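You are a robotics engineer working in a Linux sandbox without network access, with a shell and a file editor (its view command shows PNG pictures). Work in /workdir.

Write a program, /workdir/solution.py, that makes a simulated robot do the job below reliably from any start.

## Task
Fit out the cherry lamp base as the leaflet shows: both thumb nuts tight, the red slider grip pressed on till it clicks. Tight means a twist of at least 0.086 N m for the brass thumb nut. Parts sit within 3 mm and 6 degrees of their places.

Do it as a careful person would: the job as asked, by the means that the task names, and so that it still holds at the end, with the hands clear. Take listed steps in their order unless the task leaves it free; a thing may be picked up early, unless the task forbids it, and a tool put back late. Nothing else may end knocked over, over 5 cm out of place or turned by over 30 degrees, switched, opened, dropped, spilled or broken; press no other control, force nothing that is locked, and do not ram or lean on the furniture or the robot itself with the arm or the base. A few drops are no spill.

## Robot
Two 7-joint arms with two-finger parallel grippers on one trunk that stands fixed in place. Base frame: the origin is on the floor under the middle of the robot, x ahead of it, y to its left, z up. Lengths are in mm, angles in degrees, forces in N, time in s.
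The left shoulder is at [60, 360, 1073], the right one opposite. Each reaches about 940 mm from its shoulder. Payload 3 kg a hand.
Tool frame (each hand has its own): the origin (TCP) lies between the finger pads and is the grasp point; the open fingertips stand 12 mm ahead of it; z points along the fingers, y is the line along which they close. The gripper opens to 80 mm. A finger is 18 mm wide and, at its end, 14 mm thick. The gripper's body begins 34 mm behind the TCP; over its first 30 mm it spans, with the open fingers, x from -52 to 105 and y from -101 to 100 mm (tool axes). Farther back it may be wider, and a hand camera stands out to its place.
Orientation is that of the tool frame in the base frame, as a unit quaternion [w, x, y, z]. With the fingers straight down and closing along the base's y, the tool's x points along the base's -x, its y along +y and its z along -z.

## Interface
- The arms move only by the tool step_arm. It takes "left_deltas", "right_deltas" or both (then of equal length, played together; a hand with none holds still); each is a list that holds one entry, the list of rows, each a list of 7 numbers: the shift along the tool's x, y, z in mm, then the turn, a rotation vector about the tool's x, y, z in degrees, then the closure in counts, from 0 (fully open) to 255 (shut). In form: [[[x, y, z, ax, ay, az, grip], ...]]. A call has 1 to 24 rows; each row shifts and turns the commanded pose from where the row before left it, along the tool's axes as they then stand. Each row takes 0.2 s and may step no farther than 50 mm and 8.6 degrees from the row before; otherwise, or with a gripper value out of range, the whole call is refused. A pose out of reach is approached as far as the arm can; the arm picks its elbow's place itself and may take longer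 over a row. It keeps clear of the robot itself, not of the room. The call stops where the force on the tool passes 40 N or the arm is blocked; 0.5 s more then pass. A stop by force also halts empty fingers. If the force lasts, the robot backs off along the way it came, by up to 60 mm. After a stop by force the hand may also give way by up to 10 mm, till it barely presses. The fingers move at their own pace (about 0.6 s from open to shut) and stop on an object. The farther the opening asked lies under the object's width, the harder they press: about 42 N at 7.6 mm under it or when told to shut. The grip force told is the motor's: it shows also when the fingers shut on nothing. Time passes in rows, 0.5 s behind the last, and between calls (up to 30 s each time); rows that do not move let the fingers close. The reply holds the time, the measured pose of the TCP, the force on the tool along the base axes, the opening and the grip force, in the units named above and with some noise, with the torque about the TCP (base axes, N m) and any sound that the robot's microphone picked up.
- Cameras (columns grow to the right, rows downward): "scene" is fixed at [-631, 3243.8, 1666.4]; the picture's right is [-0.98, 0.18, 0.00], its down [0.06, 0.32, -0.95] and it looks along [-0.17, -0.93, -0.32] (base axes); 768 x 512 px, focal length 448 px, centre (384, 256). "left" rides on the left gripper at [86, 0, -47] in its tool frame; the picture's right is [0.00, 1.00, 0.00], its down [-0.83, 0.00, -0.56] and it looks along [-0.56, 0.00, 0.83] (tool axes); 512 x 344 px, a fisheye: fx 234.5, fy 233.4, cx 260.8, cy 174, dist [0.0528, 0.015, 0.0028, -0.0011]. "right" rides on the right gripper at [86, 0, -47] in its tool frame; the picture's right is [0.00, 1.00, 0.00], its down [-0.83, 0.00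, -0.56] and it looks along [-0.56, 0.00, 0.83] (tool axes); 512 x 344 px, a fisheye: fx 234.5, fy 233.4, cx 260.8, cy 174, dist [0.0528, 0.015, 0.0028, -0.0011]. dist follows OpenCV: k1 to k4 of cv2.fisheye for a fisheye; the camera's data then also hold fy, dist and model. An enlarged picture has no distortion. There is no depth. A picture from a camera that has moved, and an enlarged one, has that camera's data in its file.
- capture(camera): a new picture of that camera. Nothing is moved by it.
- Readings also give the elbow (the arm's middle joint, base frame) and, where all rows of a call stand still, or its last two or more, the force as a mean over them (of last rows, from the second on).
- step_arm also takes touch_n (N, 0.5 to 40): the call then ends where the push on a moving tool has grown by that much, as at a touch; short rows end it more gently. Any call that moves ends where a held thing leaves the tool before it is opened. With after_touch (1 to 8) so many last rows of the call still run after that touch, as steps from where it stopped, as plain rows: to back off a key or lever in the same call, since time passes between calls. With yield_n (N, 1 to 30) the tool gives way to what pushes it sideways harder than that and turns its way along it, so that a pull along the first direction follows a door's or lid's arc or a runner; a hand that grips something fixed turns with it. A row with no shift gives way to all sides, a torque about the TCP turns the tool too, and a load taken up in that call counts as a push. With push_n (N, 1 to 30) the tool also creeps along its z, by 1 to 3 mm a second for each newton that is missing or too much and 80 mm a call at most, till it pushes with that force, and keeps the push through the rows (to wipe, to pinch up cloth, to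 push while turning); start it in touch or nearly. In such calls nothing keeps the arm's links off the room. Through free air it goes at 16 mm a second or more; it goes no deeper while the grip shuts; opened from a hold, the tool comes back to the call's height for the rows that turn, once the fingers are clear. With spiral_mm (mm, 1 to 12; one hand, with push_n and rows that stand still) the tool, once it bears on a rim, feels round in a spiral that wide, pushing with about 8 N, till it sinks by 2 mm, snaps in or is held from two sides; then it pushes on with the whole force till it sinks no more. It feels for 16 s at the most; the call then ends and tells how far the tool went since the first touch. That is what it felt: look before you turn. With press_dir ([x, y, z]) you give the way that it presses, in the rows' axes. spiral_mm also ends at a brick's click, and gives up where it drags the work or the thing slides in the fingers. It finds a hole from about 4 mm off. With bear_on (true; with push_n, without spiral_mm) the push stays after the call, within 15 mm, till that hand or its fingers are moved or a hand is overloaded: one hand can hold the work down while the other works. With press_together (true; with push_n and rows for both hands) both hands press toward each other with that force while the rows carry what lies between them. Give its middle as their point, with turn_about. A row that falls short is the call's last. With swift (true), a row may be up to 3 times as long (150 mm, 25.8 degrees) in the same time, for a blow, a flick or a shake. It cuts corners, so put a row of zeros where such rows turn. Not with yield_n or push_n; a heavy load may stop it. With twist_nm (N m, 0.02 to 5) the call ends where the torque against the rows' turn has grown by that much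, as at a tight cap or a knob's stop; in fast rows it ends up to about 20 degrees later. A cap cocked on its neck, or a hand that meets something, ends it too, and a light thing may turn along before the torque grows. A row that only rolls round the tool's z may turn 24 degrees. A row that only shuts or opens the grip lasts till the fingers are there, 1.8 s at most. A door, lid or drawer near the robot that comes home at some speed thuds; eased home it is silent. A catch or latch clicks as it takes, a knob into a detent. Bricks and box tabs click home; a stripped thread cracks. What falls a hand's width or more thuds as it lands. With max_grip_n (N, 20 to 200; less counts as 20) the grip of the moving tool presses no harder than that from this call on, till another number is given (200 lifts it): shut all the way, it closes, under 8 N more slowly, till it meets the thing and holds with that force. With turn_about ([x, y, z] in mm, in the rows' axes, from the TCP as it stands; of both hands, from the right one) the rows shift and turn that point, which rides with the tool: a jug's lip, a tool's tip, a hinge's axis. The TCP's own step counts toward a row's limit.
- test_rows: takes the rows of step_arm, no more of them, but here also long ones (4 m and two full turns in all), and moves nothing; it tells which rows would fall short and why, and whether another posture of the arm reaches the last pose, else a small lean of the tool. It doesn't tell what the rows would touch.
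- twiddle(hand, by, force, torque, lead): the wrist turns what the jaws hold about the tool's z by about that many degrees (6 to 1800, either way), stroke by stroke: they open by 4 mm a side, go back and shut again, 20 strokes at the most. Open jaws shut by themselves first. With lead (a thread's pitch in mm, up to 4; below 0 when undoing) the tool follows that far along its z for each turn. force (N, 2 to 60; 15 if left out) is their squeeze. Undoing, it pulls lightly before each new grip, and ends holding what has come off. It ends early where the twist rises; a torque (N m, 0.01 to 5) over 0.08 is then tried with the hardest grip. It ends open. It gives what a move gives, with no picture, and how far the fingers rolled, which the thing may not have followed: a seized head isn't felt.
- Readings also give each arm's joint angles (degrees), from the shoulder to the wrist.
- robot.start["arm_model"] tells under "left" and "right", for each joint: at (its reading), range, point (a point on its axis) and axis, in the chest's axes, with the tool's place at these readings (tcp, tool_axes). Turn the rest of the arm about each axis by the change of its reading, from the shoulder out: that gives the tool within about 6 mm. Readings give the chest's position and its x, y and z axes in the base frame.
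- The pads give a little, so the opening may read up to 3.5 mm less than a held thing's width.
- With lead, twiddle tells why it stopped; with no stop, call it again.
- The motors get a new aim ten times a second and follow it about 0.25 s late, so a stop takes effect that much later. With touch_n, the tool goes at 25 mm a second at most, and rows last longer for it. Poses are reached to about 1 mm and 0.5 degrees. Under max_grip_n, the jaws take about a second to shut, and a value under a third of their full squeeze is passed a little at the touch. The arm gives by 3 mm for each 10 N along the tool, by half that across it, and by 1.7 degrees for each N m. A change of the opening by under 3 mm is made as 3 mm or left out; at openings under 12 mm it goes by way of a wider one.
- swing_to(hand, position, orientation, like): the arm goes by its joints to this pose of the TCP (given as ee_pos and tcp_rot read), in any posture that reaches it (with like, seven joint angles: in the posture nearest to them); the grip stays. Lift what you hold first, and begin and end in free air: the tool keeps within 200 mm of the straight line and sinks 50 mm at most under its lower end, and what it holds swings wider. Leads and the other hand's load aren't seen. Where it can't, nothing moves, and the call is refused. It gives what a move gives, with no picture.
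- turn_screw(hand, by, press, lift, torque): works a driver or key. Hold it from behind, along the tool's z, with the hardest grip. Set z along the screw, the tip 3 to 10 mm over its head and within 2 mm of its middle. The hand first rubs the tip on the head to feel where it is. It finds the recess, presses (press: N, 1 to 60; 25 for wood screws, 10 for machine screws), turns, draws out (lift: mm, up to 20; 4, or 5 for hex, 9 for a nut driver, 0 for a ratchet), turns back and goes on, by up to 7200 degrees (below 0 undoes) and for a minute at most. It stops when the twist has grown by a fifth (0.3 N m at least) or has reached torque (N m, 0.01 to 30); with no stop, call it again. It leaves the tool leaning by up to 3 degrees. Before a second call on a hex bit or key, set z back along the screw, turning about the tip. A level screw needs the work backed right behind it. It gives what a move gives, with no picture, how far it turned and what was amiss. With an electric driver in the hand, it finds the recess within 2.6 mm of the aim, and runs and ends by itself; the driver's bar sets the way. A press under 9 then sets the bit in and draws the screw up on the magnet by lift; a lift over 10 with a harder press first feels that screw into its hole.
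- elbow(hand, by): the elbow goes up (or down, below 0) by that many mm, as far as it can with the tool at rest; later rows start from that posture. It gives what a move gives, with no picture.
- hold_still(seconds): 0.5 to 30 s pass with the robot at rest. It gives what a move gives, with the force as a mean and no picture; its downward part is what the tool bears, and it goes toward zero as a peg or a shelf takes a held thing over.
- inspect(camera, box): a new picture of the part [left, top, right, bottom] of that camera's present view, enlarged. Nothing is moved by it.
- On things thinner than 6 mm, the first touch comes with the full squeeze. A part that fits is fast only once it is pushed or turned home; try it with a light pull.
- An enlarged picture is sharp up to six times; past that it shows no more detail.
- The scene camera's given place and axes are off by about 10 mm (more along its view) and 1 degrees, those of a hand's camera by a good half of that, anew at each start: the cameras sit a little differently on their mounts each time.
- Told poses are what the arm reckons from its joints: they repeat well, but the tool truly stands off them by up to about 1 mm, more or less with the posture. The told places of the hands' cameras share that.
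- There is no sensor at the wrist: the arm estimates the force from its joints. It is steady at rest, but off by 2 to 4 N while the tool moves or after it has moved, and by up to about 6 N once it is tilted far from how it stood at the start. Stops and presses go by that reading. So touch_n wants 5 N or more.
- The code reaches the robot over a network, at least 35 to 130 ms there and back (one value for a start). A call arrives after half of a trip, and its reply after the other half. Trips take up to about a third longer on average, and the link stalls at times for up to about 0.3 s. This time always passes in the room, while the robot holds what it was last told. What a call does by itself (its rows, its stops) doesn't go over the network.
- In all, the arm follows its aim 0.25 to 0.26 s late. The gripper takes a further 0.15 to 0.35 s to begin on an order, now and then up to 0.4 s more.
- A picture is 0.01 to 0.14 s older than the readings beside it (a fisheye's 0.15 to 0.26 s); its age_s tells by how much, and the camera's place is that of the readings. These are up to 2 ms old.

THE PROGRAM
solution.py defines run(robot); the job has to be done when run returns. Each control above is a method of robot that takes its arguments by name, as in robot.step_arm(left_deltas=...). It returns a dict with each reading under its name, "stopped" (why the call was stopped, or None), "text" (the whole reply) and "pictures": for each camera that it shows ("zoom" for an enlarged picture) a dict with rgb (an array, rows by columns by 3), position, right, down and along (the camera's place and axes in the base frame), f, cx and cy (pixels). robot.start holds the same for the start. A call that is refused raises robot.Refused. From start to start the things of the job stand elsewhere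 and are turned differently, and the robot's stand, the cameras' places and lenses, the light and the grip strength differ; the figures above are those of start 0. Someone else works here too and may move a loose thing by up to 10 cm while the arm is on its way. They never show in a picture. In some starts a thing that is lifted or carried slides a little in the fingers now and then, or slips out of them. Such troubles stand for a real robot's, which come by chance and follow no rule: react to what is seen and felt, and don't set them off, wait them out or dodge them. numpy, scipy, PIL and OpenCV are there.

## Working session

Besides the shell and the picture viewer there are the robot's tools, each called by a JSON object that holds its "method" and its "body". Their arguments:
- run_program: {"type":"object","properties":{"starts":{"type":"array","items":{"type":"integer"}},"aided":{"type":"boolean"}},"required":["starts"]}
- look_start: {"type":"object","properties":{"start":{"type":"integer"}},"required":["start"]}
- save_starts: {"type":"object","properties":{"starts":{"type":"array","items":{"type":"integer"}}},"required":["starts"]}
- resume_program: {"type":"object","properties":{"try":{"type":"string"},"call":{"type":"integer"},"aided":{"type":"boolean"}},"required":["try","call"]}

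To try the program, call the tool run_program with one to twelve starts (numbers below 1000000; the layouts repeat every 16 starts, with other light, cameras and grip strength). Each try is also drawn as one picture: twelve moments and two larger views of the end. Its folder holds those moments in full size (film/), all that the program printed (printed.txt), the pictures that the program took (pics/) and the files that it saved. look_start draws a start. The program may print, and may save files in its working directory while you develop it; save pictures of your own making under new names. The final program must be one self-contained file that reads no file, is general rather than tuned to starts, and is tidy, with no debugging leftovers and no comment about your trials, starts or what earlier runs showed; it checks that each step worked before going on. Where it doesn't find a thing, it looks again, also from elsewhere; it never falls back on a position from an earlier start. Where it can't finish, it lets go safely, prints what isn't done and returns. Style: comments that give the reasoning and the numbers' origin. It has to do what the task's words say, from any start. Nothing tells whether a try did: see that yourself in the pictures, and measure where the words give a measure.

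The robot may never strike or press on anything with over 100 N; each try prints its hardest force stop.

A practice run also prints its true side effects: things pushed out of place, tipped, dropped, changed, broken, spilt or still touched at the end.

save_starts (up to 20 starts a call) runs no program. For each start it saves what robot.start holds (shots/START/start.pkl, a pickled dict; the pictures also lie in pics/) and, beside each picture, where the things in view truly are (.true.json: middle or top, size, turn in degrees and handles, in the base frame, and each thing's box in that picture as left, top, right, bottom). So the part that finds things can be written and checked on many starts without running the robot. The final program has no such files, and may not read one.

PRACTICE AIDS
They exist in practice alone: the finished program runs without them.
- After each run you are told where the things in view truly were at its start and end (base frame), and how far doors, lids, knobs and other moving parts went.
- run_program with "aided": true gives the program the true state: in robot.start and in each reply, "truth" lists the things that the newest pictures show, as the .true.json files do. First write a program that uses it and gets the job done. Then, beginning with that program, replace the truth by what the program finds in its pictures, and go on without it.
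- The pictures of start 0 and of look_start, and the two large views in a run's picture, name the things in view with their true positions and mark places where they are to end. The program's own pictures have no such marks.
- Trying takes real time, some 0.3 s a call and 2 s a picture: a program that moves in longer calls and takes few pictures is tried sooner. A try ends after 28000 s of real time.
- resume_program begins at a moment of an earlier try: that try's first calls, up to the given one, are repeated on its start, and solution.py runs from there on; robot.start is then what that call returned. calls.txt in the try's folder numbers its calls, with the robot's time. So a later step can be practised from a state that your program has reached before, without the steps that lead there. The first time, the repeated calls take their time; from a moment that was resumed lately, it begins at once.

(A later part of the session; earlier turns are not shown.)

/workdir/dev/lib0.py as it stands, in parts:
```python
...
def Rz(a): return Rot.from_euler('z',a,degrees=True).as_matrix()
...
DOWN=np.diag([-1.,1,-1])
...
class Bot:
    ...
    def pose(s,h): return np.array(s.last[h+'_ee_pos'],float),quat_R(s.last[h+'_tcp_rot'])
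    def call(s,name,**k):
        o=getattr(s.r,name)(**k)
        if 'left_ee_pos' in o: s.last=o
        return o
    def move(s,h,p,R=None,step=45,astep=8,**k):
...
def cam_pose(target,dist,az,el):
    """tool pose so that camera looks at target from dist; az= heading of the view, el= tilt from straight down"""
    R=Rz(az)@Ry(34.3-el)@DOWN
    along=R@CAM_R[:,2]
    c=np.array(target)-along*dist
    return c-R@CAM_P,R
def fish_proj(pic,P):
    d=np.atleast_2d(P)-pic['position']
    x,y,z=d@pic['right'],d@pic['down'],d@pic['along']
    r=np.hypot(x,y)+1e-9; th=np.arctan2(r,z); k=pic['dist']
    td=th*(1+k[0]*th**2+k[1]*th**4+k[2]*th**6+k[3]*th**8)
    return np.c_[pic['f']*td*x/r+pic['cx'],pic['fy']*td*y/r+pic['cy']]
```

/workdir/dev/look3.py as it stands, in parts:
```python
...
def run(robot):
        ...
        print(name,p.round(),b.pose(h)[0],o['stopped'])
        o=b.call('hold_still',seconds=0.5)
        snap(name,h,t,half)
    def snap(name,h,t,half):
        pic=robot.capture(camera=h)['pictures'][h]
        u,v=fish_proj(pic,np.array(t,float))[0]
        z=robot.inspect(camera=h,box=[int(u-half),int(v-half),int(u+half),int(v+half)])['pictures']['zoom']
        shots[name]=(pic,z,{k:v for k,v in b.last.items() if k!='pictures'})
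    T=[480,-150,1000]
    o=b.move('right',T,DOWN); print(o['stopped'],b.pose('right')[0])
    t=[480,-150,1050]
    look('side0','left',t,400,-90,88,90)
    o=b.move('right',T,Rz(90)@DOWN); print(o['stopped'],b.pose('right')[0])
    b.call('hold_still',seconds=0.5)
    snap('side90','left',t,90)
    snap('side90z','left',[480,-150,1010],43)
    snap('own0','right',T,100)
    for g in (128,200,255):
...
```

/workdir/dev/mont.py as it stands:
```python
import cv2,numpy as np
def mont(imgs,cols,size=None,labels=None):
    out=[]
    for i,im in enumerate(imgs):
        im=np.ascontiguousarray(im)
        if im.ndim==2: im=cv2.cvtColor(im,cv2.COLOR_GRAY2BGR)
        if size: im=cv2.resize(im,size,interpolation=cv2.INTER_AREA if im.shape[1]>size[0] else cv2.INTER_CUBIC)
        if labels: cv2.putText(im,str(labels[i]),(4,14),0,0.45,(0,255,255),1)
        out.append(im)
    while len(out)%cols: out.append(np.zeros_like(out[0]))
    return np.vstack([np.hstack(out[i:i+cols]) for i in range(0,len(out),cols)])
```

{"method": "run_program", "body": {"starts": [1]}}

```text
start 1: the program crashed; ended at 12 s after 13 calls; force stops 1, the hardest at 43 N; side effects: none; picture: runs/005_start1/film.png
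truly, at the start (base frame, mm): cherry lamp base middle [785.0, -172.0, 785.0], turned -99.0 degrees; pocket liner middle [630.0, -115.0, 753.0], turned -169.0 degrees; dimmer module middle [790.0, 17.0, 760.0], turned -2.0 degrees; dimmer insert middle [632.0, 72.0, 745.0], turned -55.0 degrees; stepped switch plate middle [792.0, -412.0, 756.0], turned 0.0 degrees; pierced dome middle [561.0, -325.0, 758.0], turned -21.0 degrees; brass thumb nut middle [623.0, -442.0, 745.0], turned 168.0 degrees; brass thumb nut middle [696.0, -431.0, 745.0], turned 127.0 degrees; slider grip middle [642.0, -260.0, 746.0], turned 43.0 degrees; small buffing block middle [587.0, 200.0, 758.0], turned -84.0 degrees; dusting brush middle [662.0, 160.0, 775.0], turned -90.0 degrees; filler wax stick middle [652.0, 220.0, 771.0], turned -90.0 degrees; sealed polish flask middle [712.0, 215.0, 776.0], turned -90.0 degrees; sealed wax pot middle [787.0, 210.0, 757.0], turned -90.0 degrees
truly, at the end (base frame, mm): cherry lamp base middle [785.0, -172.0, 785.0], turned -99.0 degrees; pocket liner middle [630.0, -115.0, 753.0], turned -169.0 degrees; dimmer module middle [790.0, 17.0, 760.0], turned -2.0 degrees; dimmer insert middle [632.0, 72.0, 745.0], turned -55.0 degrees; stepped switch plate middle [792.0, -412.0, 756.0], turned 0.0 degrees; pierced dome middle [561.0, -325.0, 758.0], turned -21.0 degrees; slider grip middle [642.0, -260.0, 746.0], turned 43.0 degrees; small buffing block middle [587.0, 200.0, 758.0], turned -84.0 degrees; dusting brush middle [662.0, 160.0, 775.0], turned -90.0 degrees; filler wax stick middle [652.0, 220.0, 771.0], turned -90.0 degrees; sealed polish flask middle [712.0, 215.0, 776.0], turned -90.0 degrees
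stopped in row 7 (left hand): the force on the tool passed its limit at 43 N (the readings are from after the stop) (hand on the other arm); the commanded pose is now the measured one [ 480.2 -160.1 1000.2]
side0 [ 480.  161. 1105.] [ 479.2  160.7 1106.7] None
None [ 480.7 -150.  1000.5]
Traceback (most recent call last):
  File "solution.py", line 70, in run
    snap('own0','right',T,100)
    ~~~~^^^^^^^^^^^^^^^^^^^^^^
  File "solution.py", line 60, in snap
    z=robot.inspect(camera=h,box=[int(u-half),int(v-half),int(u+half),int(v+half)])['pictures']['zoom']
      ~~~~~~~~~~~~~^^^^^^^^^^^^^^^^^^^^^^^^^^^^^^^^^^^^^^^^^^^^^^^^^^^^^^^^^^^^^^^^
Refused: 380 is not a number from 0 to 344
```

```bash
cd /workdir/dev; python3 -c "
import pickle,cv2,glob
from mont import mont
s=pickle.load(open(sorted(glob.glob('../runs/*/shots.pkl'))[-1],'rb'))
k=list(s);print(k)
f=lambda ks:mont([s[n][1]['rgb'][::-1,::-1,::-1] for n in ks],3 if len(ks)>4 else 2,(512,512),ks)
cv2.imwrite('v.png',f(['side0','side90','side0z','side90z','side90_128','side90_255']));cv2.imwrite('v2.png',f(['own0','own128','own200','own255']))
"
```

```text
['leaf0', 'leaf1', 'leaf2', 'leaf3', 'base_top', 'base_obl', 'plate_top', 'plate_obl', 'plate_obl2', 'dome_top', 'dome_obl', 'grip_top', 'grip_obl', 'nut_top', 'nut_obl', 'mod_top', 'mod_obl', 'mod_obl2', 'lin_top', 'lin_obl', 'ins_top', 'ins_obl']Traceback (most recent call last):
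  File "<string>", line 7, in <module>
    cv2.imwrite('v.png',f(['side0','side90','side0z','side90z','side90_128','side90_255']));cv2.imwrite('v2.png',f(['own0','own128','own200','own255']))
                        ~^^^^^^^^^^^^^^^^^^^^^^^^^^^^^^^^^^^^^^^^^^^^^^^^^^^^^^^^^^^^^^^^^
  File "<string>", line 6, in <lambda>
    f=lambda ks:mont([s[n][1]['rgb'][::-1,::-1,::-1] for n in ks],3 if len(ks)>4 else 2,(512,512),ks)
                      ~^^^
KeyError: 'side0'
```

View /workdir/dev/v.png

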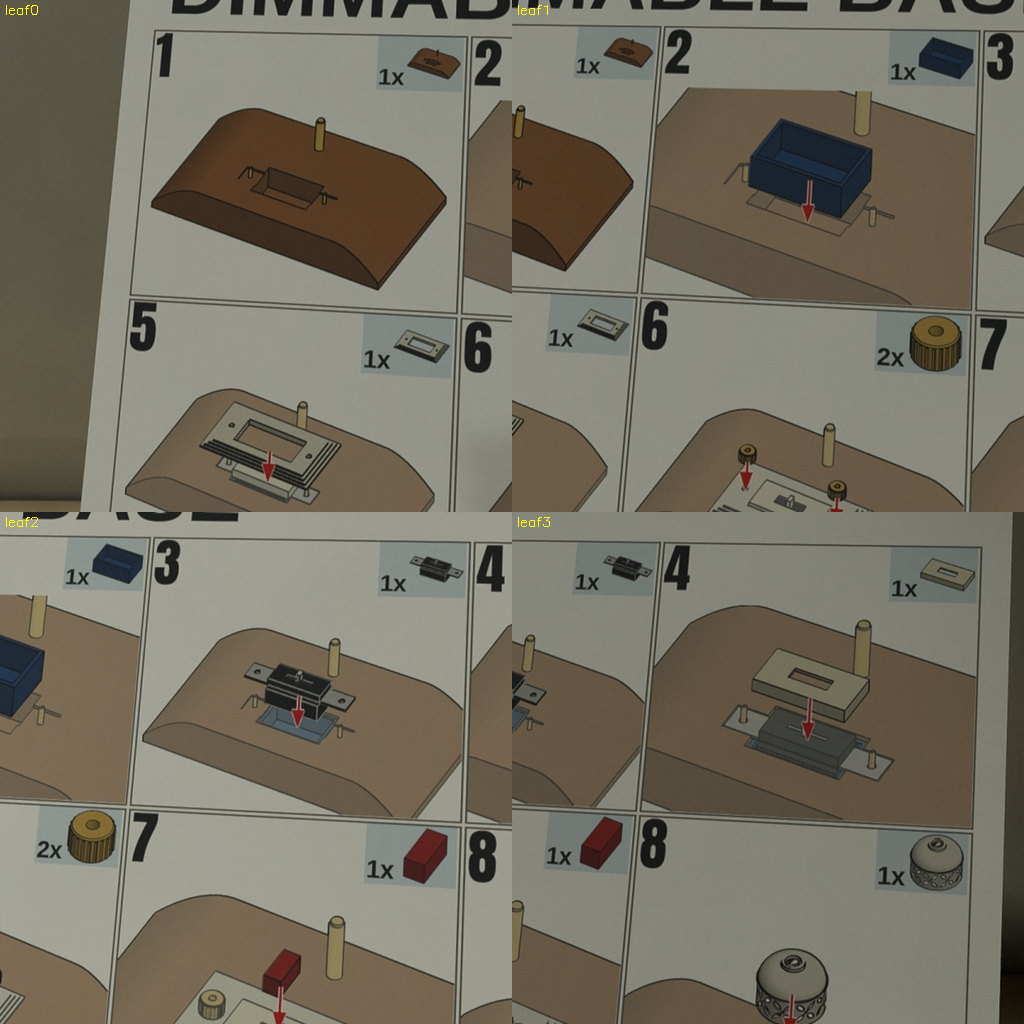

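View /workdir/dev/v2.png

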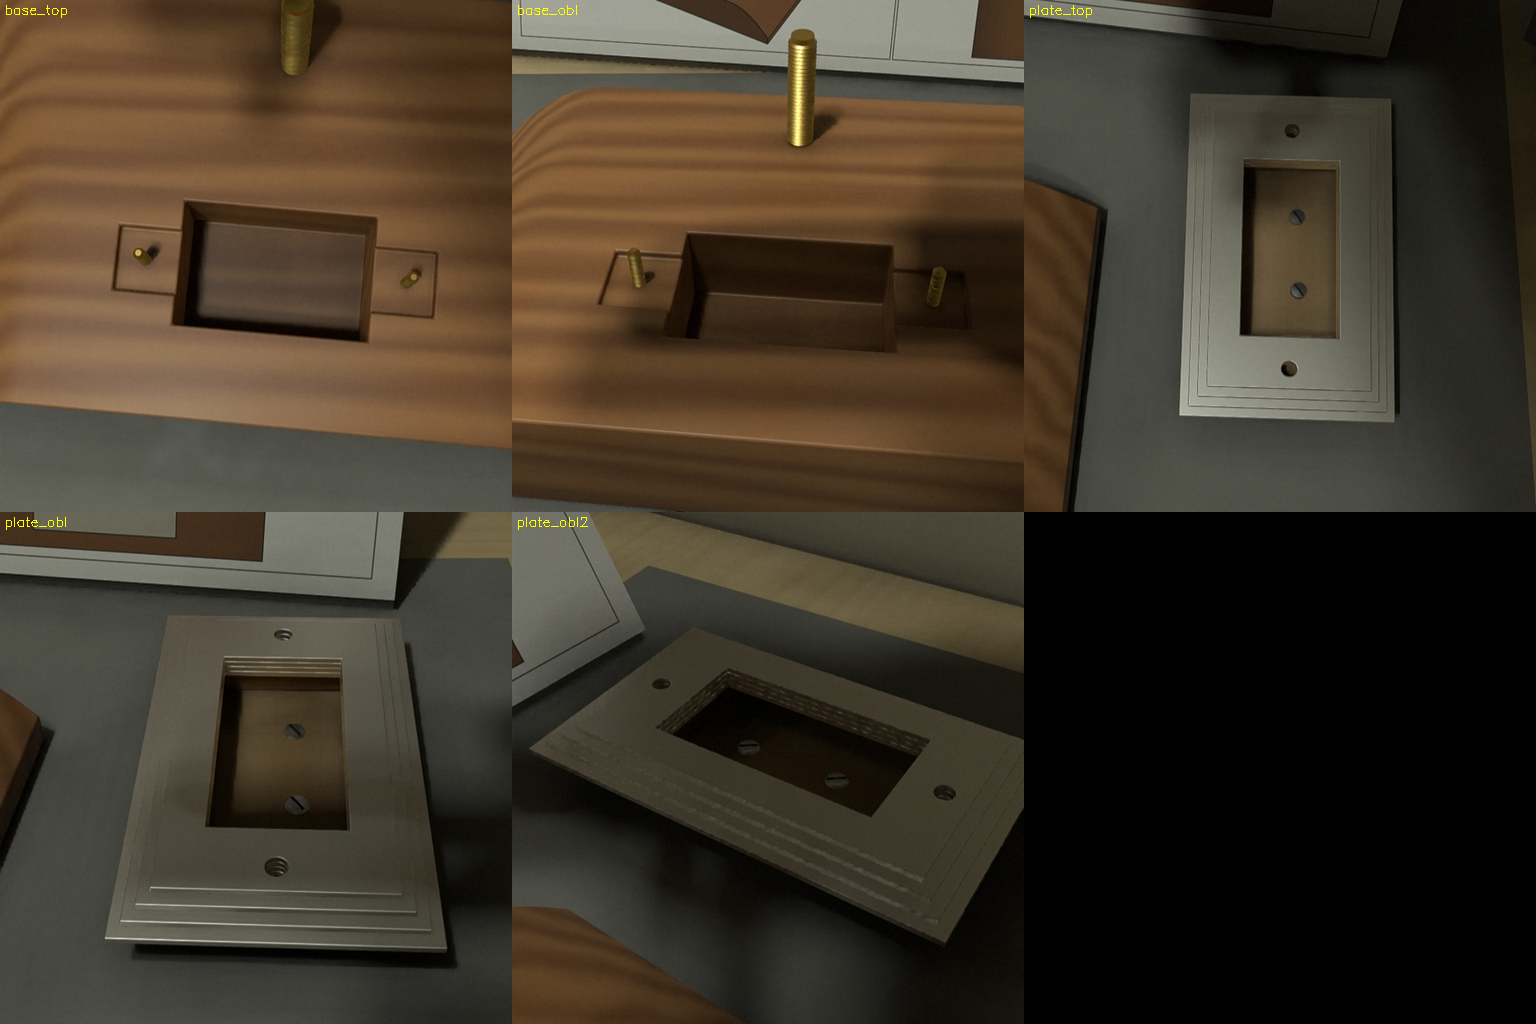

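```bash
cd /workdir; python3 - <<'EOF'
s=open('dev/look3.py').read()
s=s.replace("        z=robot.inspect","        u=np.clip(u,half,512-half);v=np.clip(v,half,344-half)\n        z=robot.inspect")
s=s.replace("    T=[480,-150,1000]\n","    b.move('left',[480,250,1080])\n    T=[480,-150,1000]\n")
open('dev/look3.py','w').write(s)
EOF
cat dev/lib0.py dev/look3.py > solution.py
```

```text
(no output)
```

{"method": "run_program", "body": {"starts": [1]}}

```text
start 1: the program ran to its end; ended at 33 s after 48 calls; force stops 0; side effects: none; picture: runs/006_start1/film.png
truly, at the start (base frame, mm): cherry lamp base middle [785.0, -172.0, 785.0], turned -99.0 degrees; pocket liner middle [630.0, -115.0, 753.0], turned -169.0 degrees; dimmer module middle [790.0, 17.0, 760.0], turned -2.0 degrees; dimmer insert middle [632.0, 72.0, 745.0], turned -55.0 degrees; stepped switch plate middle [792.0, -412.0, 756.0], turned 0.0 degrees; pierced dome middle [561.0, -325.0, 758.0], turned -21.0 degrees; brass thumb nut middle [623.0, -442.0, 745.0], turned 168.0 degrees; brass thumb nut middle [696.0, -431.0, 745.0], turned 127.0 degrees; slider grip middle [642.0, -260.0, 746.0], turned 43.0 degrees; small buffing block middle [587.0, 200.0, 758.0], turned -84.0 degrees; dusting brush middle [662.0, 160.0, 775.0], turned -90.0 degrees; filler wax stick middle [652.0, 220.0, 771.0], turned -90.0 degrees; sealed polish flask middle [712.0, 215.0, 776.0], turned -90.0 degrees; sealed wax pot middle [787.0, 210.0, 757.0], turned -90.0 degrees
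truly, at the end (base frame, mm): cherry lamp base middle [785.0, -172.0, 785.0], turned -99.0 degrees; pocket liner middle [630.0, -115.0, 753.0], turned -169.0 degrees; dimmer module middle [790.0, 17.0, 760.0], turned -2.0 degrees; dimmer insert middle [632.0, 72.0, 745.0], turned -55.0 degrees; stepped switch plate middle [792.0, -412.0, 756.0], turned 0.0 degrees; pierced dome middle [561.0, -325.0, 758.0], turned -21.0 degrees; brass thumb nut middle [623.0, -442.0, 745.0], turned 168.0 degrees; brass thumb nut middle [696.0, -431.0, 745.0], turned 127.0 degrees; slider grip middle [642.0, -260.0, 746.0], turned 43.0 degrees; small buffing block middle [587.0, 200.0, 758.0], turned -84.0 degrees; dusting brush middle [662.0, 160.0, 775.0], turned -90.0 degrees; filler wax stick middle [652.0, 220.0, 771.0], turned -90.0 degrees; sealed polish flask middle [712.0, 215.0, 776.0], turned -90.0 degrees
None [ 479.8 -149.7 1000.6]
side0 [ 480.  161. 1105.] [ 480.1  160.1 1104.8] None
None [ 480.  -149.8  999.4]
128 40.0 0.0 14.3 [ 480.  -149.9  999.4]
200 17.1 0.1 16.0 [ 480.  -149.9  999.4]
255 0.0 33.7 17.7 [ 480.  -149.9  999.4]
None [ 480.2 -150.3 1001. ]
[ 480.1 -150.3 1001. ] 23.3
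[ 479.  -150.  1000.6] 24.1
[ 479.1 -150.  1000.7] 24.9
[ 479.1 -150.  1000.7] 25.7
[ 479.1 -150.  1000.7] 26.5
[ 479.1 -150.  1000.7] 27.3
[ 479.1 -150.  1000.7] 28.1
[ 479.1 -150.  1000.7] 28.9
[ 518.8 -149.7 1001.4] 29.7
[ 519.  -150.3 1000.8] 30.5
[ 519.  -150.3 1000.8] 31.3
[ 519.  -150.3 1000.8] 32.1
[ 519.  -150.3 1000.8] 32.9
{'stopped': None, 'text': 'right hand would fall short: row 1 (row 1: the arm is stretched; short by 89.0 mm and 0.0 degrees; no clear posture reaches the last pose from here)', 'right hand would fall short': 'row 1 (row 1: the arm is stretched; short by 89.0 mm and 0.0 degrees; no clear posture reaches the last pose from here)', 'pictures': {}}
{'stopped': None, 'text': 'every row is in reach', 'every row is in reach': '', 'pictures': {}}
```

```bash
cd /workdir/dev; python3 -c "
import pickle,cv2,glob
from mont import mont
s=pickle.load(open(sorted(glob.glob('../runs/*/shots.pkl'))[-1],'rb'))
k=list(s);print(k)
f=lambda ks:mont([s[n][1]['rgb'][::-1,::-1,::-1] for n in ks],3 if len(ks)>4 else 2,(512,512),ks)
cv2.imwrite('v.png',f(['side0','side90','side0z','side90z','side90_128','side90_255']));cv2.imwrite('v2.png',f(['own0','own128','own200','own255']))
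"
```

```text
['side0', 'side90', 'side90z', 'own0', 'side90_128', 'own128', 'side90_200', 'own200', 'side90_255', 'own255', 'side0z']
```

View /workdir/dev/v.png

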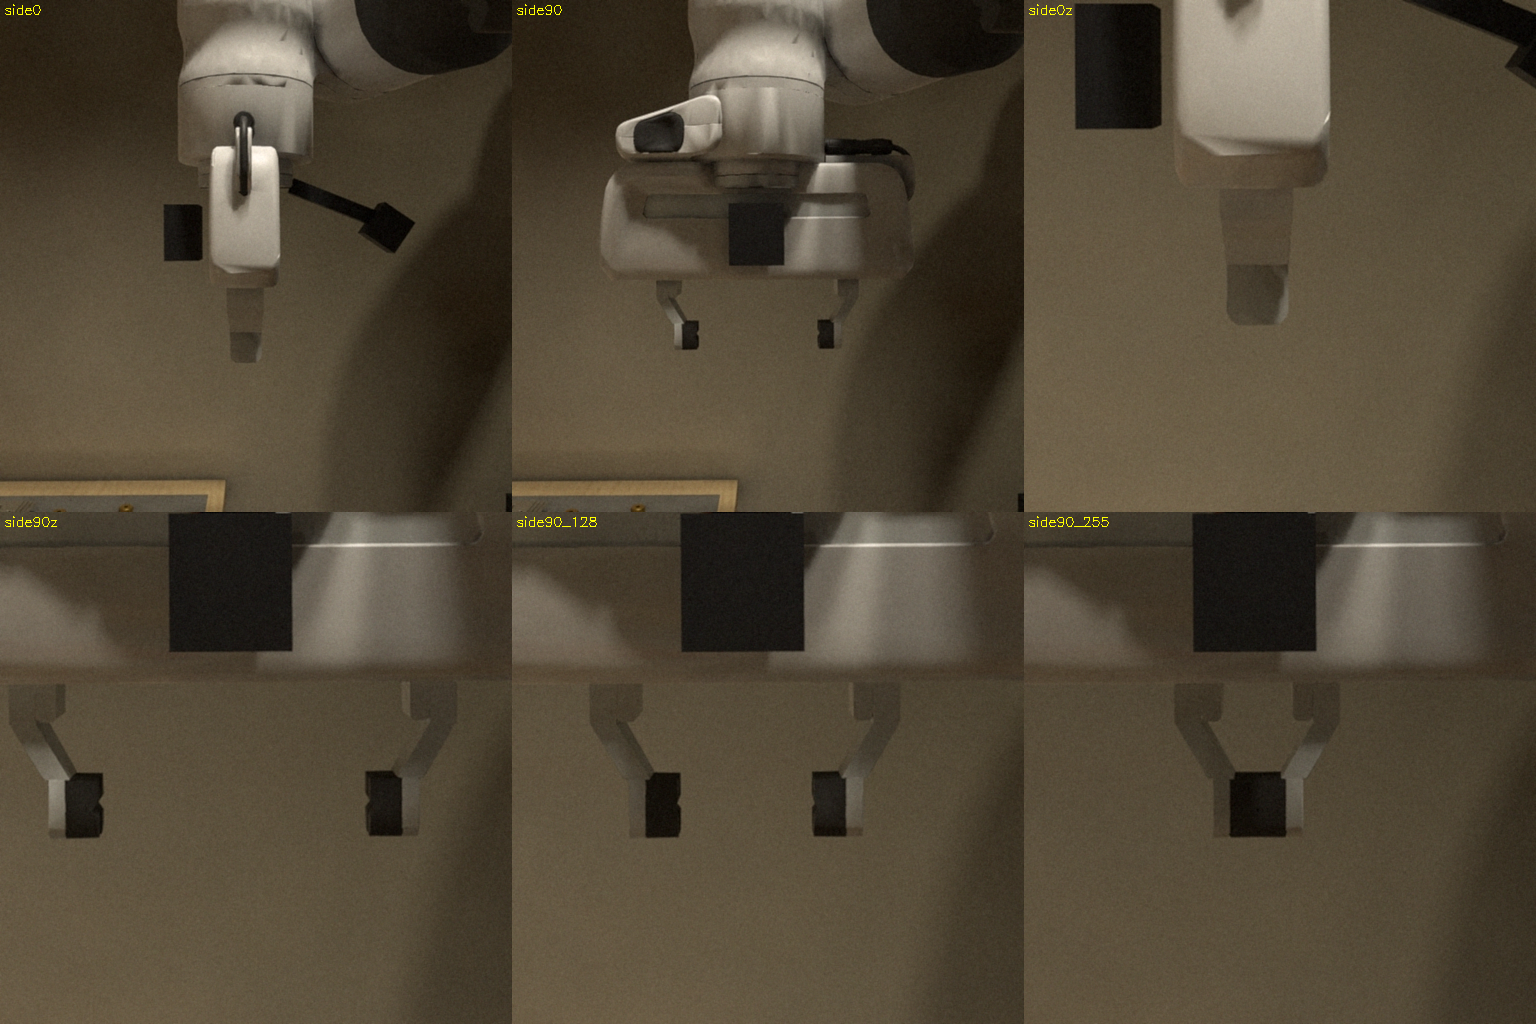

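View /workdir/dev/v2.png

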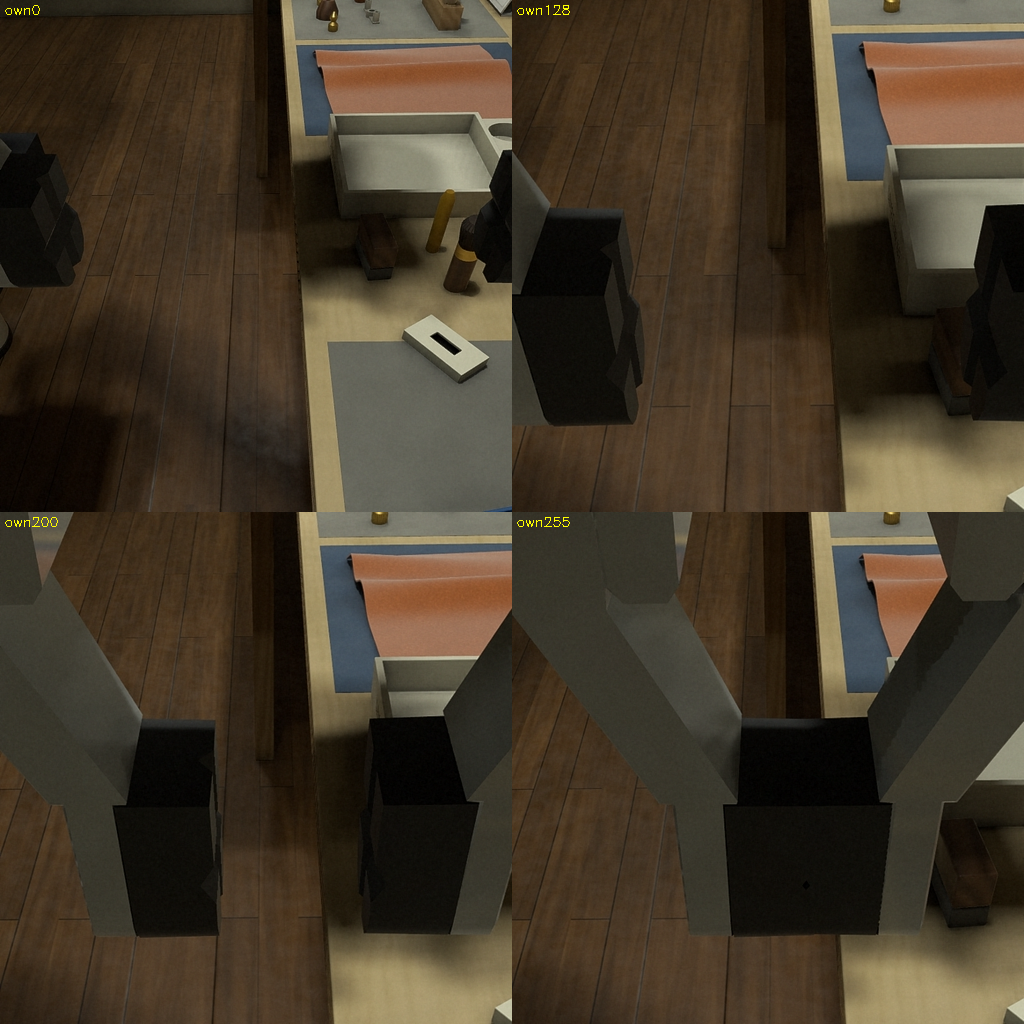

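```bash
cd /workdir; cat > dev/look4.py <<'EOF'
def run(robot):
    b=Bot(robot)
    b.move('left',[430,400,1080])
    b.move('right',[600,-200,950])
    R=Rz(90)@DOWN
    b.move('right',[740,-190,900],R)
    log=[]
    def st(tag,d,n=1,still=0):
        d=np.array(d,float)
        row=[*map(float,R.T@d[:3]/n),0,0,float(d[3]/n),0]
        o=b.call('step_arm',right_deltas=[[row]*n+[[0]*7]*still])
        st.c=st.c+d
        p,Rm=b.pose('right')
        rv=Rot.from_matrix(R.T@Rm).as_rotvec(degrees=True)
        print(tag,'cmd',st.c.round(2),'err',(p-p0-st.c[:3]).round(1),'pos',(p-p0).round(1),'rot',rv.round(2),'F',o['right_force'])
    st.c=np.zeros(4)
    p0=np.array([740,-190,900.])
    st('0',[0,0,0,0])
    for ax in (0,1):
        for sg in (1,-1):
            for i in range(7):
                d=np.zeros(4);d[ax]=0.3*sg; st(f'ax{ax}',d)
    for i in range(6): st('down',[0,0,-2,0])
    for i in range(3): st('up',[0,0,5,0])
    for i in range(4): st('down slow',[0,0,-5,0],5)
    for i in range(3):
        st('y+',[0,5,0,0],2); st('y-',[0,-5,0,0],2)
    for i in range(3):
        st('x+',[5,0,0,0],2); st('x-',[-5,0,0,0],2)
    o=b.call('hold_still',seconds=3); print(b.pose('right')[0]-p0)
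EOF
cat dev/lib0.py dev/look4.py > solution.py
```

```text
(no output)
```

{"method": "run_program", "body": {"starts": [1]}}

```text
start 1: the program ran to its end; ended at 63 s after 58 calls; force stops 0; side effects: none; picture: runs/007_start1/film.png
truly, at the start (base frame, mm): cherry lamp base middle [785.0, -172.0, 785.0], turned -99.0 degrees; pocket liner middle [630.0, -115.0, 753.0], turned -169.0 degrees; dimmer module middle [790.0, 17.0, 760.0], turned -2.0 degrees; dimmer insert middle [632.0, 72.0, 745.0], turned -55.0 degrees; stepped switch plate middle [792.0, -412.0, 756.0], turned 0.0 degrees; pierced dome middle [561.0, -325.0, 758.0], turned -21.0 degrees; brass thumb nut middle [623.0, -442.0, 745.0], turned 168.0 degrees; brass thumb nut middle [696.0, -431.0, 745.0], turned 127.0 degrees; slider grip middle [642.0, -260.0, 746.0], turned 43.0 degrees; small buffing block middle [587.0, 200.0, 758.0], turned -84.0 degrees; dusting brush middle [662.0, 160.0, 775.0], turned -90.0 degrees; filler wax stick middle [652.0, 220.0, 771.0], turned -90.0 degrees; sealed polish flask middle [712.0, 215.0, 776.0], turned -90.0 degrees; sealed wax pot middle [787.0, 210.0, 757.0], turned -90.0 degrees
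truly, at the end (base frame, mm): cherry lamp base middle [785.0, -172.0, 785.0], turned -99.0 degrees; pocket liner middle [630.0, -115.0, 753.0], turned -169.0 degrees; dimmer module middle [790.0, 17.0, 760.0], turned -2.0 degrees; dimmer insert middle [632.0, 72.0, 745.0], turned -55.0 degrees; stepped switch plate middle [792.0, -412.0, 756.0], turned 0.0 degrees; pierced dome middle [561.0, -325.0, 758.0], turned -21.0 degrees; brass thumb nut middle [623.0, -442.0, 745.0], turned 168.0 degrees; brass thumb nut middle [696.0, -431.0, 745.0], turned 127.0 degrees; slider grip middle [642.0, -260.0, 746.0], turned 43.0 degrees; leaflet middle [1014.0, -179.0, 873.0], turned -90.0 degrees; dusting brush middle [662.0, 160.0, 775.0], turned -90.0 degrees; small buffing block middle [587.0, 200.0, 758.0], turned -84.0 degrees; sealed polish flask middle [712.0, 215.0, 776.0], turned -90.0 degrees; sealed wax pot middle [787.0, 210.0, 757.0], turned -90.0 degrees; filler wax stick middle [652.0, 220.0, 771.0], turned -90.0 degrees
08 -0.08] F [2.5, -0.3, -0.4]
down cmd [ -0.  -0. -10.   0.] err [ 0.1  1.3 -0.2] pos [  0.1   1.3 -10.2] rot [ 0.16 -0.   -0.08] F [2.4, -1.0, -0.4]
down cmd [ -0.  -0. -12.   0.] err [-0.1  1.2  0.2] pos [ -0.1   1.2 -11.8] rot [ 0.    0.16 -0.08] F [2.1, -1.0, 0.1]
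up cmd [-0. -0. -7.  0.] err [0.2 1.1 0.5] pos [ 0.2  1.1 -6.5] rot [ 0.16 -0.   -0.08] F [1.8, -1.5, -2.4]
up cmd [-0. -0. -2.  0.] err [0.  1.2 0.1] pos [ 0.   1.2 -1.9] rot [ 0.    0.   -0.08] F [0.7, -1.0, -2.6]
up cmd [-0. -0.  3.  0.] err [-0.2  0.9  0. ] pos [-0.2  0.9  3. ] rot [ 0.    0.   -0.08] F [1.4, -1.9, -1.8]
down slow cmd [-0. -0. -2.  0.] err [0.  1.  0.2] pos [ 0.   1.  -1.8] rot [ 0.08  0.08 -0.08] F [0.9, -2.4, 1.5]
down slow cmd [-0. -0. -7.  0.] err [0.  1.  0.2] pos [ 0.   1.  -6.8] rot [ 0.08  0.08 -0.08] F [1.7, -1.3, 1.7]
down slow cmd [ -0.  -0. -12.   0.] err [ 0.   1.  -0.3] pos [  0.    1.  -12.3] rot [ 0.    0.16 -0.08] F [1.1, -1.2, 1.2]
down slow cmd [ -0.  -0. -17.   0.] err [ 0.2  1.  -0.1] pos [  0.2   1.  -17.1] rot [ 0.    0.16 -0.08] F [2.1, -1.7, 0.4]
y+ cmd [ -0.   5. -17.   0.] err [0.  1.4 0.1] pos [  0.    6.4 -16.9] rot [ 0.08  0.08 -0.08] F [2.5, -3.0, -0.8]
y- cmd [ -0.   0. -17.   0.] err [ 0.1  1.2 -0.4] pos [  0.1   1.2 -17.4] rot [ 0.16 -0.   -0.08] F [2.9, -0.5, -1.7]
y+ cmd [ -0.   5. -17.   0.] err [-0.1  1.  -0.1] pos [ -0.1   6.  -17.1] rot [ 0.08  0.08 -0.08] F [2.0, -2.2, -0.8]
y- cmd [ -0.   0. -17.   0.] err [ 0.2  0.9 -0.2] pos [  0.2   0.9 -17.2] rot [ 0.16 -0.   -0.  ] F [1.8, 0.3, -0.5]
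y+ cmd [ -0.   5. -17.   0.] err [-0.1  1.3 -0.3] pos [ -0.1   6.3 -17.3] rot [ 0.08  0.08 -0.08] F [1.3, -1.8, -0.7]
y- cmd [ -0.   0. -17.   0.] err [ 0.1  1.2 -0.4] pos [  0.1   1.2 -17.4] rot [ 0.16 -0.   -0.08] F [0.8, 1.3, -0.1]
x+ cmd [  5.   0. -17.   0.] err [ 0.3  1.4 -0.2] pos [  5.3   1.4 -17.2] rot [ 0.16 -0.   -0.08] F [0.4, -1.5, -0.5]
x- cmd [  0.   0. -17.   0.] err [ 0.2  0.8 -0.1] pos [  0.2   0.8 -17.1] rot [ 0.08  0.08 -0.08] F [2.2, -1.0, -0.3]
x+ cmd [  5.   0. -17.   0.] err [ 0.   1.4 -0.3] pos [  5.    1.4 -17.3] rot [ 0.    0.   -0.08] F [0.7, -1.1, -0.5]
x- cmd [  0.   0. -17.   0.] err [0.4 0.7 0.4] pos [  0.4   0.7 -16.6] rot [ 0.08  0.08 -0.08] F [2.3, -1.1, -0.5]
x+ cmd [  5.   0. -17.   0.] err [ 0.4  1.2 -0.4] pos [  5.4   1.2 -17.4] rot [ 0.    0.   -0.08] F [0.0, -2.5, -0.3]
x- cmd [  0.   0. -17.   0.] err [ 0.5  1.4 -0.2] pos [  0.5   1.4 -17.2] rot [ 0.16 -0.   -0.08] F [2.3, -2.8, -0.4]
[  0.6   1.5 -17.1]
```

```bash
cd /workdir; cat $(ls -d runs/* | tail -1)/printed.txt | head -30
```

```text
0 cmd [0. 0. 0. 0.] err [0.1 1.1 0.1] pos [0.1 1.1 0.1] rot [ 0.    0.16 -0.08] F [-0.2, -0.9, -0.6]
ax0 cmd [0.3 0.  0.  0. ] err [-0.2  1.2  0.1] pos [0.1 1.2 0.1] rot [ 0.16 -0.   -0.08] F [-0.1, -1.0, -1.0]
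ax0 cmd [0.6 0.  0.  0. ] err [0.7 1.1 0.2] pos [1.3 1.1 0.2] rot [ 0.16 -0.   -0.08] F [-0.6, -0.9, -1.2]
ax0 cmd [0.9 0.  0.  0. ] err [0.3 1.1 0. ] pos [1.2 1.1 0. ] rot [ 0.16 -0.   -0.08] F [-0.5, -1.0, -1.2]
ax0 cmd [1.2 0.  0.  0. ] err [0.  1.1 0. ] pos [1.2 1.1 0. ] rot [ 0.16 -0.   -0.08] F [-0.5, -1.0, -1.1]
ax0 cmd [1.5 0.  0.  0. ] err [-0.3  1.1  0. ] pos [1.2 1.1 0. ] rot [ 0.16 -0.   -0.08] F [-0.5, -1.0, -1.2]
ax0 cmd [1.8 0.  0.  0. ] err [0.5 1.  0. ] pos [2.3 1.  0. ] rot [ 0.16 -0.   -0.08] F [-1.1, -0.8, -1.6]
ax0 cmd [2.1 0.  0.  0. ] err [0.1 1.  0. ] pos [2.2 1.  0. ] rot [ 0.16 -0.   -0.08] F [-1.2, -0.7, -1.6]
ax0 cmd [1.8 0.  0.  0. ] err [0.4 1.  0. ] pos [2.2 1.  0. ] rot [ 0.16 -0.   -0.08] F [-1.1, -0.7, -1.5]
ax0 cmd [1.5 0.  0.  0. ] err [0.7 1.  0.1] pos [2.2 1.  0.1] rot [ 0.16 -0.   -0.08] F [-1.1, -0.6, -1.5]
ax0 cmd [1.2 0.  0.  0. ] err [-0.1  1.1 -0.2] pos [ 1.1  1.1 -0.2] rot [ 0.16 -0.   -0.08] F [0.1, -0.9, -1.3]
ax0 cmd [0.9 0.  0.  0. ] err [ 0.2  1.1 -0.1] pos [ 1.1  1.1 -0.1] rot [ 0.16 -0.   -0.08] F [0.0, -0.9, -1.4]
ax0 cmd [0.6 0.  0.  0. ] err [ 0.5  1.1 -0.1] pos [ 1.1  1.1 -0.1] rot [ 0.16 -0.   -0.08] F [0.0, -0.9, -1.2]
ax0 cmd [0.3 0.  0.  0. ] err [-0.2  1.5  0. ] pos [0.1 1.5 0. ] rot [ 0.16 -0.   -0.08] F [1.2, -1.0, -1.6]
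ax0 cmd [-0.  0.  0.  0.] err [0.1 1.5 0.1] pos [0.1 1.5 0.1] rot [ 0.16 -0.   -0.08] F [1.2, -0.9, -1.5]
ax1 cmd [-0.   0.3  0.   0. ] err [0.1 1.2 0.1] pos [0.1 1.5 0.1] rot [ 0.16 -0.   -0.08] F [1.2, -1.0, -1.5]
ax1 cmd [-0.   0.6  0.   0. ] err [0.1 0.9 0.1] pos [0.1 1.5 0.1] rot [ 0.16 -0.   -0.08] F [1.2, -0.9, -1.5]
ax1 cmd [-0.   0.9  0.   0. ] err [ 0.7  1.4 -0.1] pos [ 0.7  2.3 -0.1] rot [ 0.08  0.08 -0.08] F [1.1, -1.8, -1.8]
ax1 cmd [-0.   1.2  0.   0. ] err [ 0.7  1.  -0.1] pos [ 0.7  2.2 -0.1] rot [ 0.16 -0.   -0.08] F [1.0, -1.8, -1.8]
ax1 cmd [-0.   1.5  0.   0. ] err [ 0.7  0.7 -0.1] pos [ 0.7  2.2 -0.1] rot [ 0.16 -0.   -0.08] F [1.0, -1.9, -1.8]
ax1 cmd [-0.   1.8  0.   0. ] err [0.7 1.5 0.1] pos [0.7 3.3 0.1] rot [ 0.08  0.08 -0.08] F [0.5, -2.3, -2.0]
ax1 cmd [-0.   2.1  0.   0. ] err [0.7 1.1 0. ] pos [0.7 3.2 0. ] rot [ 0.16 -0.   -0.08] F [0.5, -2.1, -2.0]
ax1 cmd [-0.   1.8  0.   0. ] err [0.7 1.4 0. ] pos [0.7 3.2 0. ] rot [ 0.16 -0.   -0.08] F [0.5, -2.2, -2.0]
ax1 cmd [-0.   1.5  0.   0. ] err [0.7 1.7 0. ] pos [0.7 3.2 0. ] rot [ 0.16 -0.   -0.08] F [0.4, -2.2, -2.1]
ax1 cmd [-0.   1.2  0.   0. ] err [0.3 0.9 0.1] pos [0.3 2.1 0.1] rot [ 0.16 -0.   -0.08] F [1.2, -1.3, -2.2]
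ax1 cmd [-0.   0.9  0.   0. ] err [0.3 1.3 0.2] pos [0.3 2.2 0.2] rot [ 0.16 -0.   -0.08] F [1.2, -1.3, -2.2]
ax1 cmd [-0.   0.6  0.   0. ] err [0.3 1.6 0.2] pos [0.3 2.2 0.2] rot [ 0.16 -0.   -0.08] F [1.2, -1.4, -2.2]
ax1 cmd [-0.   0.3  0.   0. ] err [0.3 0.8 0. ] pos [0.3 1.1 0. ] rot [ 0.16 -0.   -0.08] F [1.1, -0.5, -2.3]
ax1 cmd [-0. -0.  0.  0.] err [0.3 1.2 0.1] pos [0.3 1.2 0.1] rot [ 0.16 -0.   -0.08] F [1.1, -0.6, -2.3]
down cmd [-0. -0. -2.  0.] err [ 0.2  1.3 -0.2] pos [ 0.2  1.3 -2.2] rot [ 0.16 -0.   -0.08] F [1.0, -0.4, -1.7]
```

```bash
cd /workdir; cat > dev/look5.py <<'EOF'
def run(robot):
    b=Bot(robot)
    shots={}
    def look(name,h,t,dist,az,el,half):
        p,R=cam_pose(t,dist,az,el)
        o=b.move(h,p,R); 
        if o['stopped'] or np.linalg.norm(b.pose(h)[0]-p)>3: print(name,p.round(),b.pose(h)[0],o['stopped'])
        o=b.call('step_arm',right_deltas=[[[0]*6+[b.grip[h]]]])
        snap(name,h,t,half)
    def snap(name,h,t,half):
        pic=robot.capture(camera=h)['pictures'][h]
        u,v=fish_proj(pic,np.array(t,float))[0]
        u=np.clip(u,half,512-half);v=np.clip(v,half,344-half)
        z=robot.inspect(camera=h,box=[int(u-half),int(v-half),int(u+half),int(v+half)])['pictures']['zoom']
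        shots[name]=(pic,z,{k:v for k,v in b.last.items() if k!='pictures'})
    b.move('left',[400,450,1080])
    b.move('right',[600,-200,1000])
    B=[770,-170,795]
    for az,el,d in [(0,34,200),(0,60,200),(45,34,200),(90,34,200),(90,55,200),(-45,34,200),(-90,34,200),(0,20,200),(0,34,330)]:
        look(f'base_{az}_{el}_{d}','right',B,d,az,el,85 if d<300 else 110)
    def views(name,t,d,half,vs):
        b.move('right',b.pose('right')[0]*[1,1,0]+[0,0,960])
        for az,el in vs: look(f'{name}_{az}_{el}','right',t,d,az,el,half)
    views('plate',[792,-412,756],230,75,[(0,34),(0,55),(-60,40),(-90,34)])
    views('dome',[561,-325,758],200,43,[(0,10),(0,34),(0,65),(80,40)])
    views('grip',[642,-260,746],190,43,[(0,10),(43,55),(-47,50)])
    views('nut',[623,-442,746],200,43,[(0,34),(0,60)])
    views('liner',[630,-115,753],200,50,[(0,10),(11,45),(80,45)])
    views('insert',[632,72,745],200,50,[(0,15),(35,50),(-30,45)])
    views('module',[790,17,760],230,65,[(0,45),(60,40),(90,55),(30,30)])
    b.move('right',[600,-200,1000],DOWN)
    for g in (0,128,255):
        b.grip['right']=g
        o=b.call('step_arm',right_deltas=[[[0,0,0,0,0,0,g]]])
        o=b.call('step_arm',right_deltas=[[[0,0,0,0,0,0,g]]])
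        p,R=b.pose('right')
        snap(f'own{g}','right',p,{0:130,128:80,255:50}[g])
    pickle.dump(shots,open('shots.pkl','wb'))
EOF
cat dev/lib0.py dev/look5.py > solution.py
```

```text
(no output)
```

{"method": "run_program", "body": {"starts": [1]}}

```text
start 1: the program ran to its end; ended at 126 s after 150 calls; force stops 0; side effects: none; picture: runs/008_start1/film.png
truly, at the start (base frame, mm): cherry lamp base middle [785.0, -172.0, 785.0], turned -99.0 degrees; pocket liner middle [630.0, -115.0, 753.0], turned -169.0 degrees; dimmer module middle [790.0, 17.0, 760.0], turned -2.0 degrees; dimmer insert middle [632.0, 72.0, 745.0], turned -55.0 degrees; stepped switch plate middle [792.0, -412.0, 756.0], turned 0.0 degrees; pierced dome middle [561.0, -325.0, 758.0], turned -21.0 degrees; brass thumb nut middle [623.0, -442.0, 745.0], turned 168.0 degrees; brass thumb nut middle [696.0, -431.0, 745.0], turned 127.0 degrees; slider grip middle [642.0, -260.0, 746.0], turned 43.0 degrees; small buffing block middle [587.0, 200.0, 758.0], turned -84.0 degrees; dusting brush middle [662.0, 160.0, 775.0], turned -90.0 degrees; filler wax stick middle [652.0, 220.0, 771.0], turned -90.0 degrees; sealed polish flask middle [712.0, 215.0, 776.0], turned -90.0 degrees; sealed wax pot middle [787.0, 210.0, 757.0], turned -90.0 degrees
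truly, at the end (base frame, mm): cherry lamp base middle [785.0, -172.0, 785.0], turned -99.0 degrees; pocket liner middle [630.0, -115.0, 753.0], turned -169.0 degrees; dimmer module middle [790.0, 17.0, 760.0], turned -2.0 degrees; dimmer insert middle [632.0, 72.0, 745.0], turned -55.0 degrees; stepped switch plate middle [792.0, -412.0, 756.0], turned 0.0 degrees; pierced dome middle [561.0, -325.0, 758.0], turned -21.0 degrees; brass thumb nut middle [623.0, -442.0, 745.0], turned 168.0 degrees; brass thumb nut middle [696.0, -431.0, 745.0], turned 127.0 degrees; slider grip middle [642.0, -260.0, 746.0], turned 43.0 degrees; dusting brush middle [662.0, 160.0, 775.0], turned -90.0 degrees; leaflet middle [1014.0, -179.0, 873.0], turned -90.0 degrees; small buffing block middle [587.0, 200.0, 758.0], turned -84.0 degrees
dome_80_40 [ 554. -363.  873.] [ 505.4 -322.1  855. ] stopped in row 5 (right hand): the arm was blocked (forearm on something outside); the commanded pose is now the measured one
grip_0_10 [ 668. -260.  855.] [ 512.3 -320.   883.6] stopped in row 2 (right hand): the arm was blocked; the commanded pose is now the measured one
grip_43_55 [ 599. -300.  841.] [ 522.  -318.3  881.7] stopped in row 2 (right hand): the arm was blocked (forearm on something outside); the commanded pose is now the measured one
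nut_0_34 [ 597. -442.  864.] [ 599.5 -413.7  876. ] stopped in row 7 (right hand): the arm was blocked (forearm on something outside); the commanded pose is now the measured one
liner_80_45 [ 622. -162.  864.] [ 608.6 -146.4  866. ] stopped in row 8 (right hand): the arm was blocked; the commanded pose is now the measured one
```

```bash
cd /workdir/dev; python3 -c "
import pickle,cv2,glob
from mont import mont
s=pickle.load(open(sorted(glob.glob('../runs/*/shots.pkl'))[-1],'rb'))
k=list(s);print(k)
f=lambda ks:mont([s[n][1]['rgb'][::-1,::-1,::-1] for n in ks],7,(256,256),ks)
cv2.imwrite('v.png',f(k))
"
```

```text
['base_0_34_200', 'base_0_60_200', 'base_45_34_200', 'base_90_34_200', 'base_90_55_200', 'base_-45_34_200', 'base_-90_34_200', 'base_0_20_200', 'base_0_34_330', 'plate_0_34', 'plate_0_55', 'plate_-60_40', 'plate_-90_34', 'dome_0_10', 'dome_0_34', 'dome_0_65', 'dome_80_40', 'grip_0_10', 'grip_43_55', 'grip_-47_50', 'nut_0_34', 'nut_0_60', 'liner_0_10', 'liner_11_45', 'liner_80_45', 'insert_0_15', 'insert_35_50', 'insert_-30_45', 'module_0_45', 'module_60_40', 'module_90_55', 'module_30_30', 'own0', 'own128', 'own255']
```

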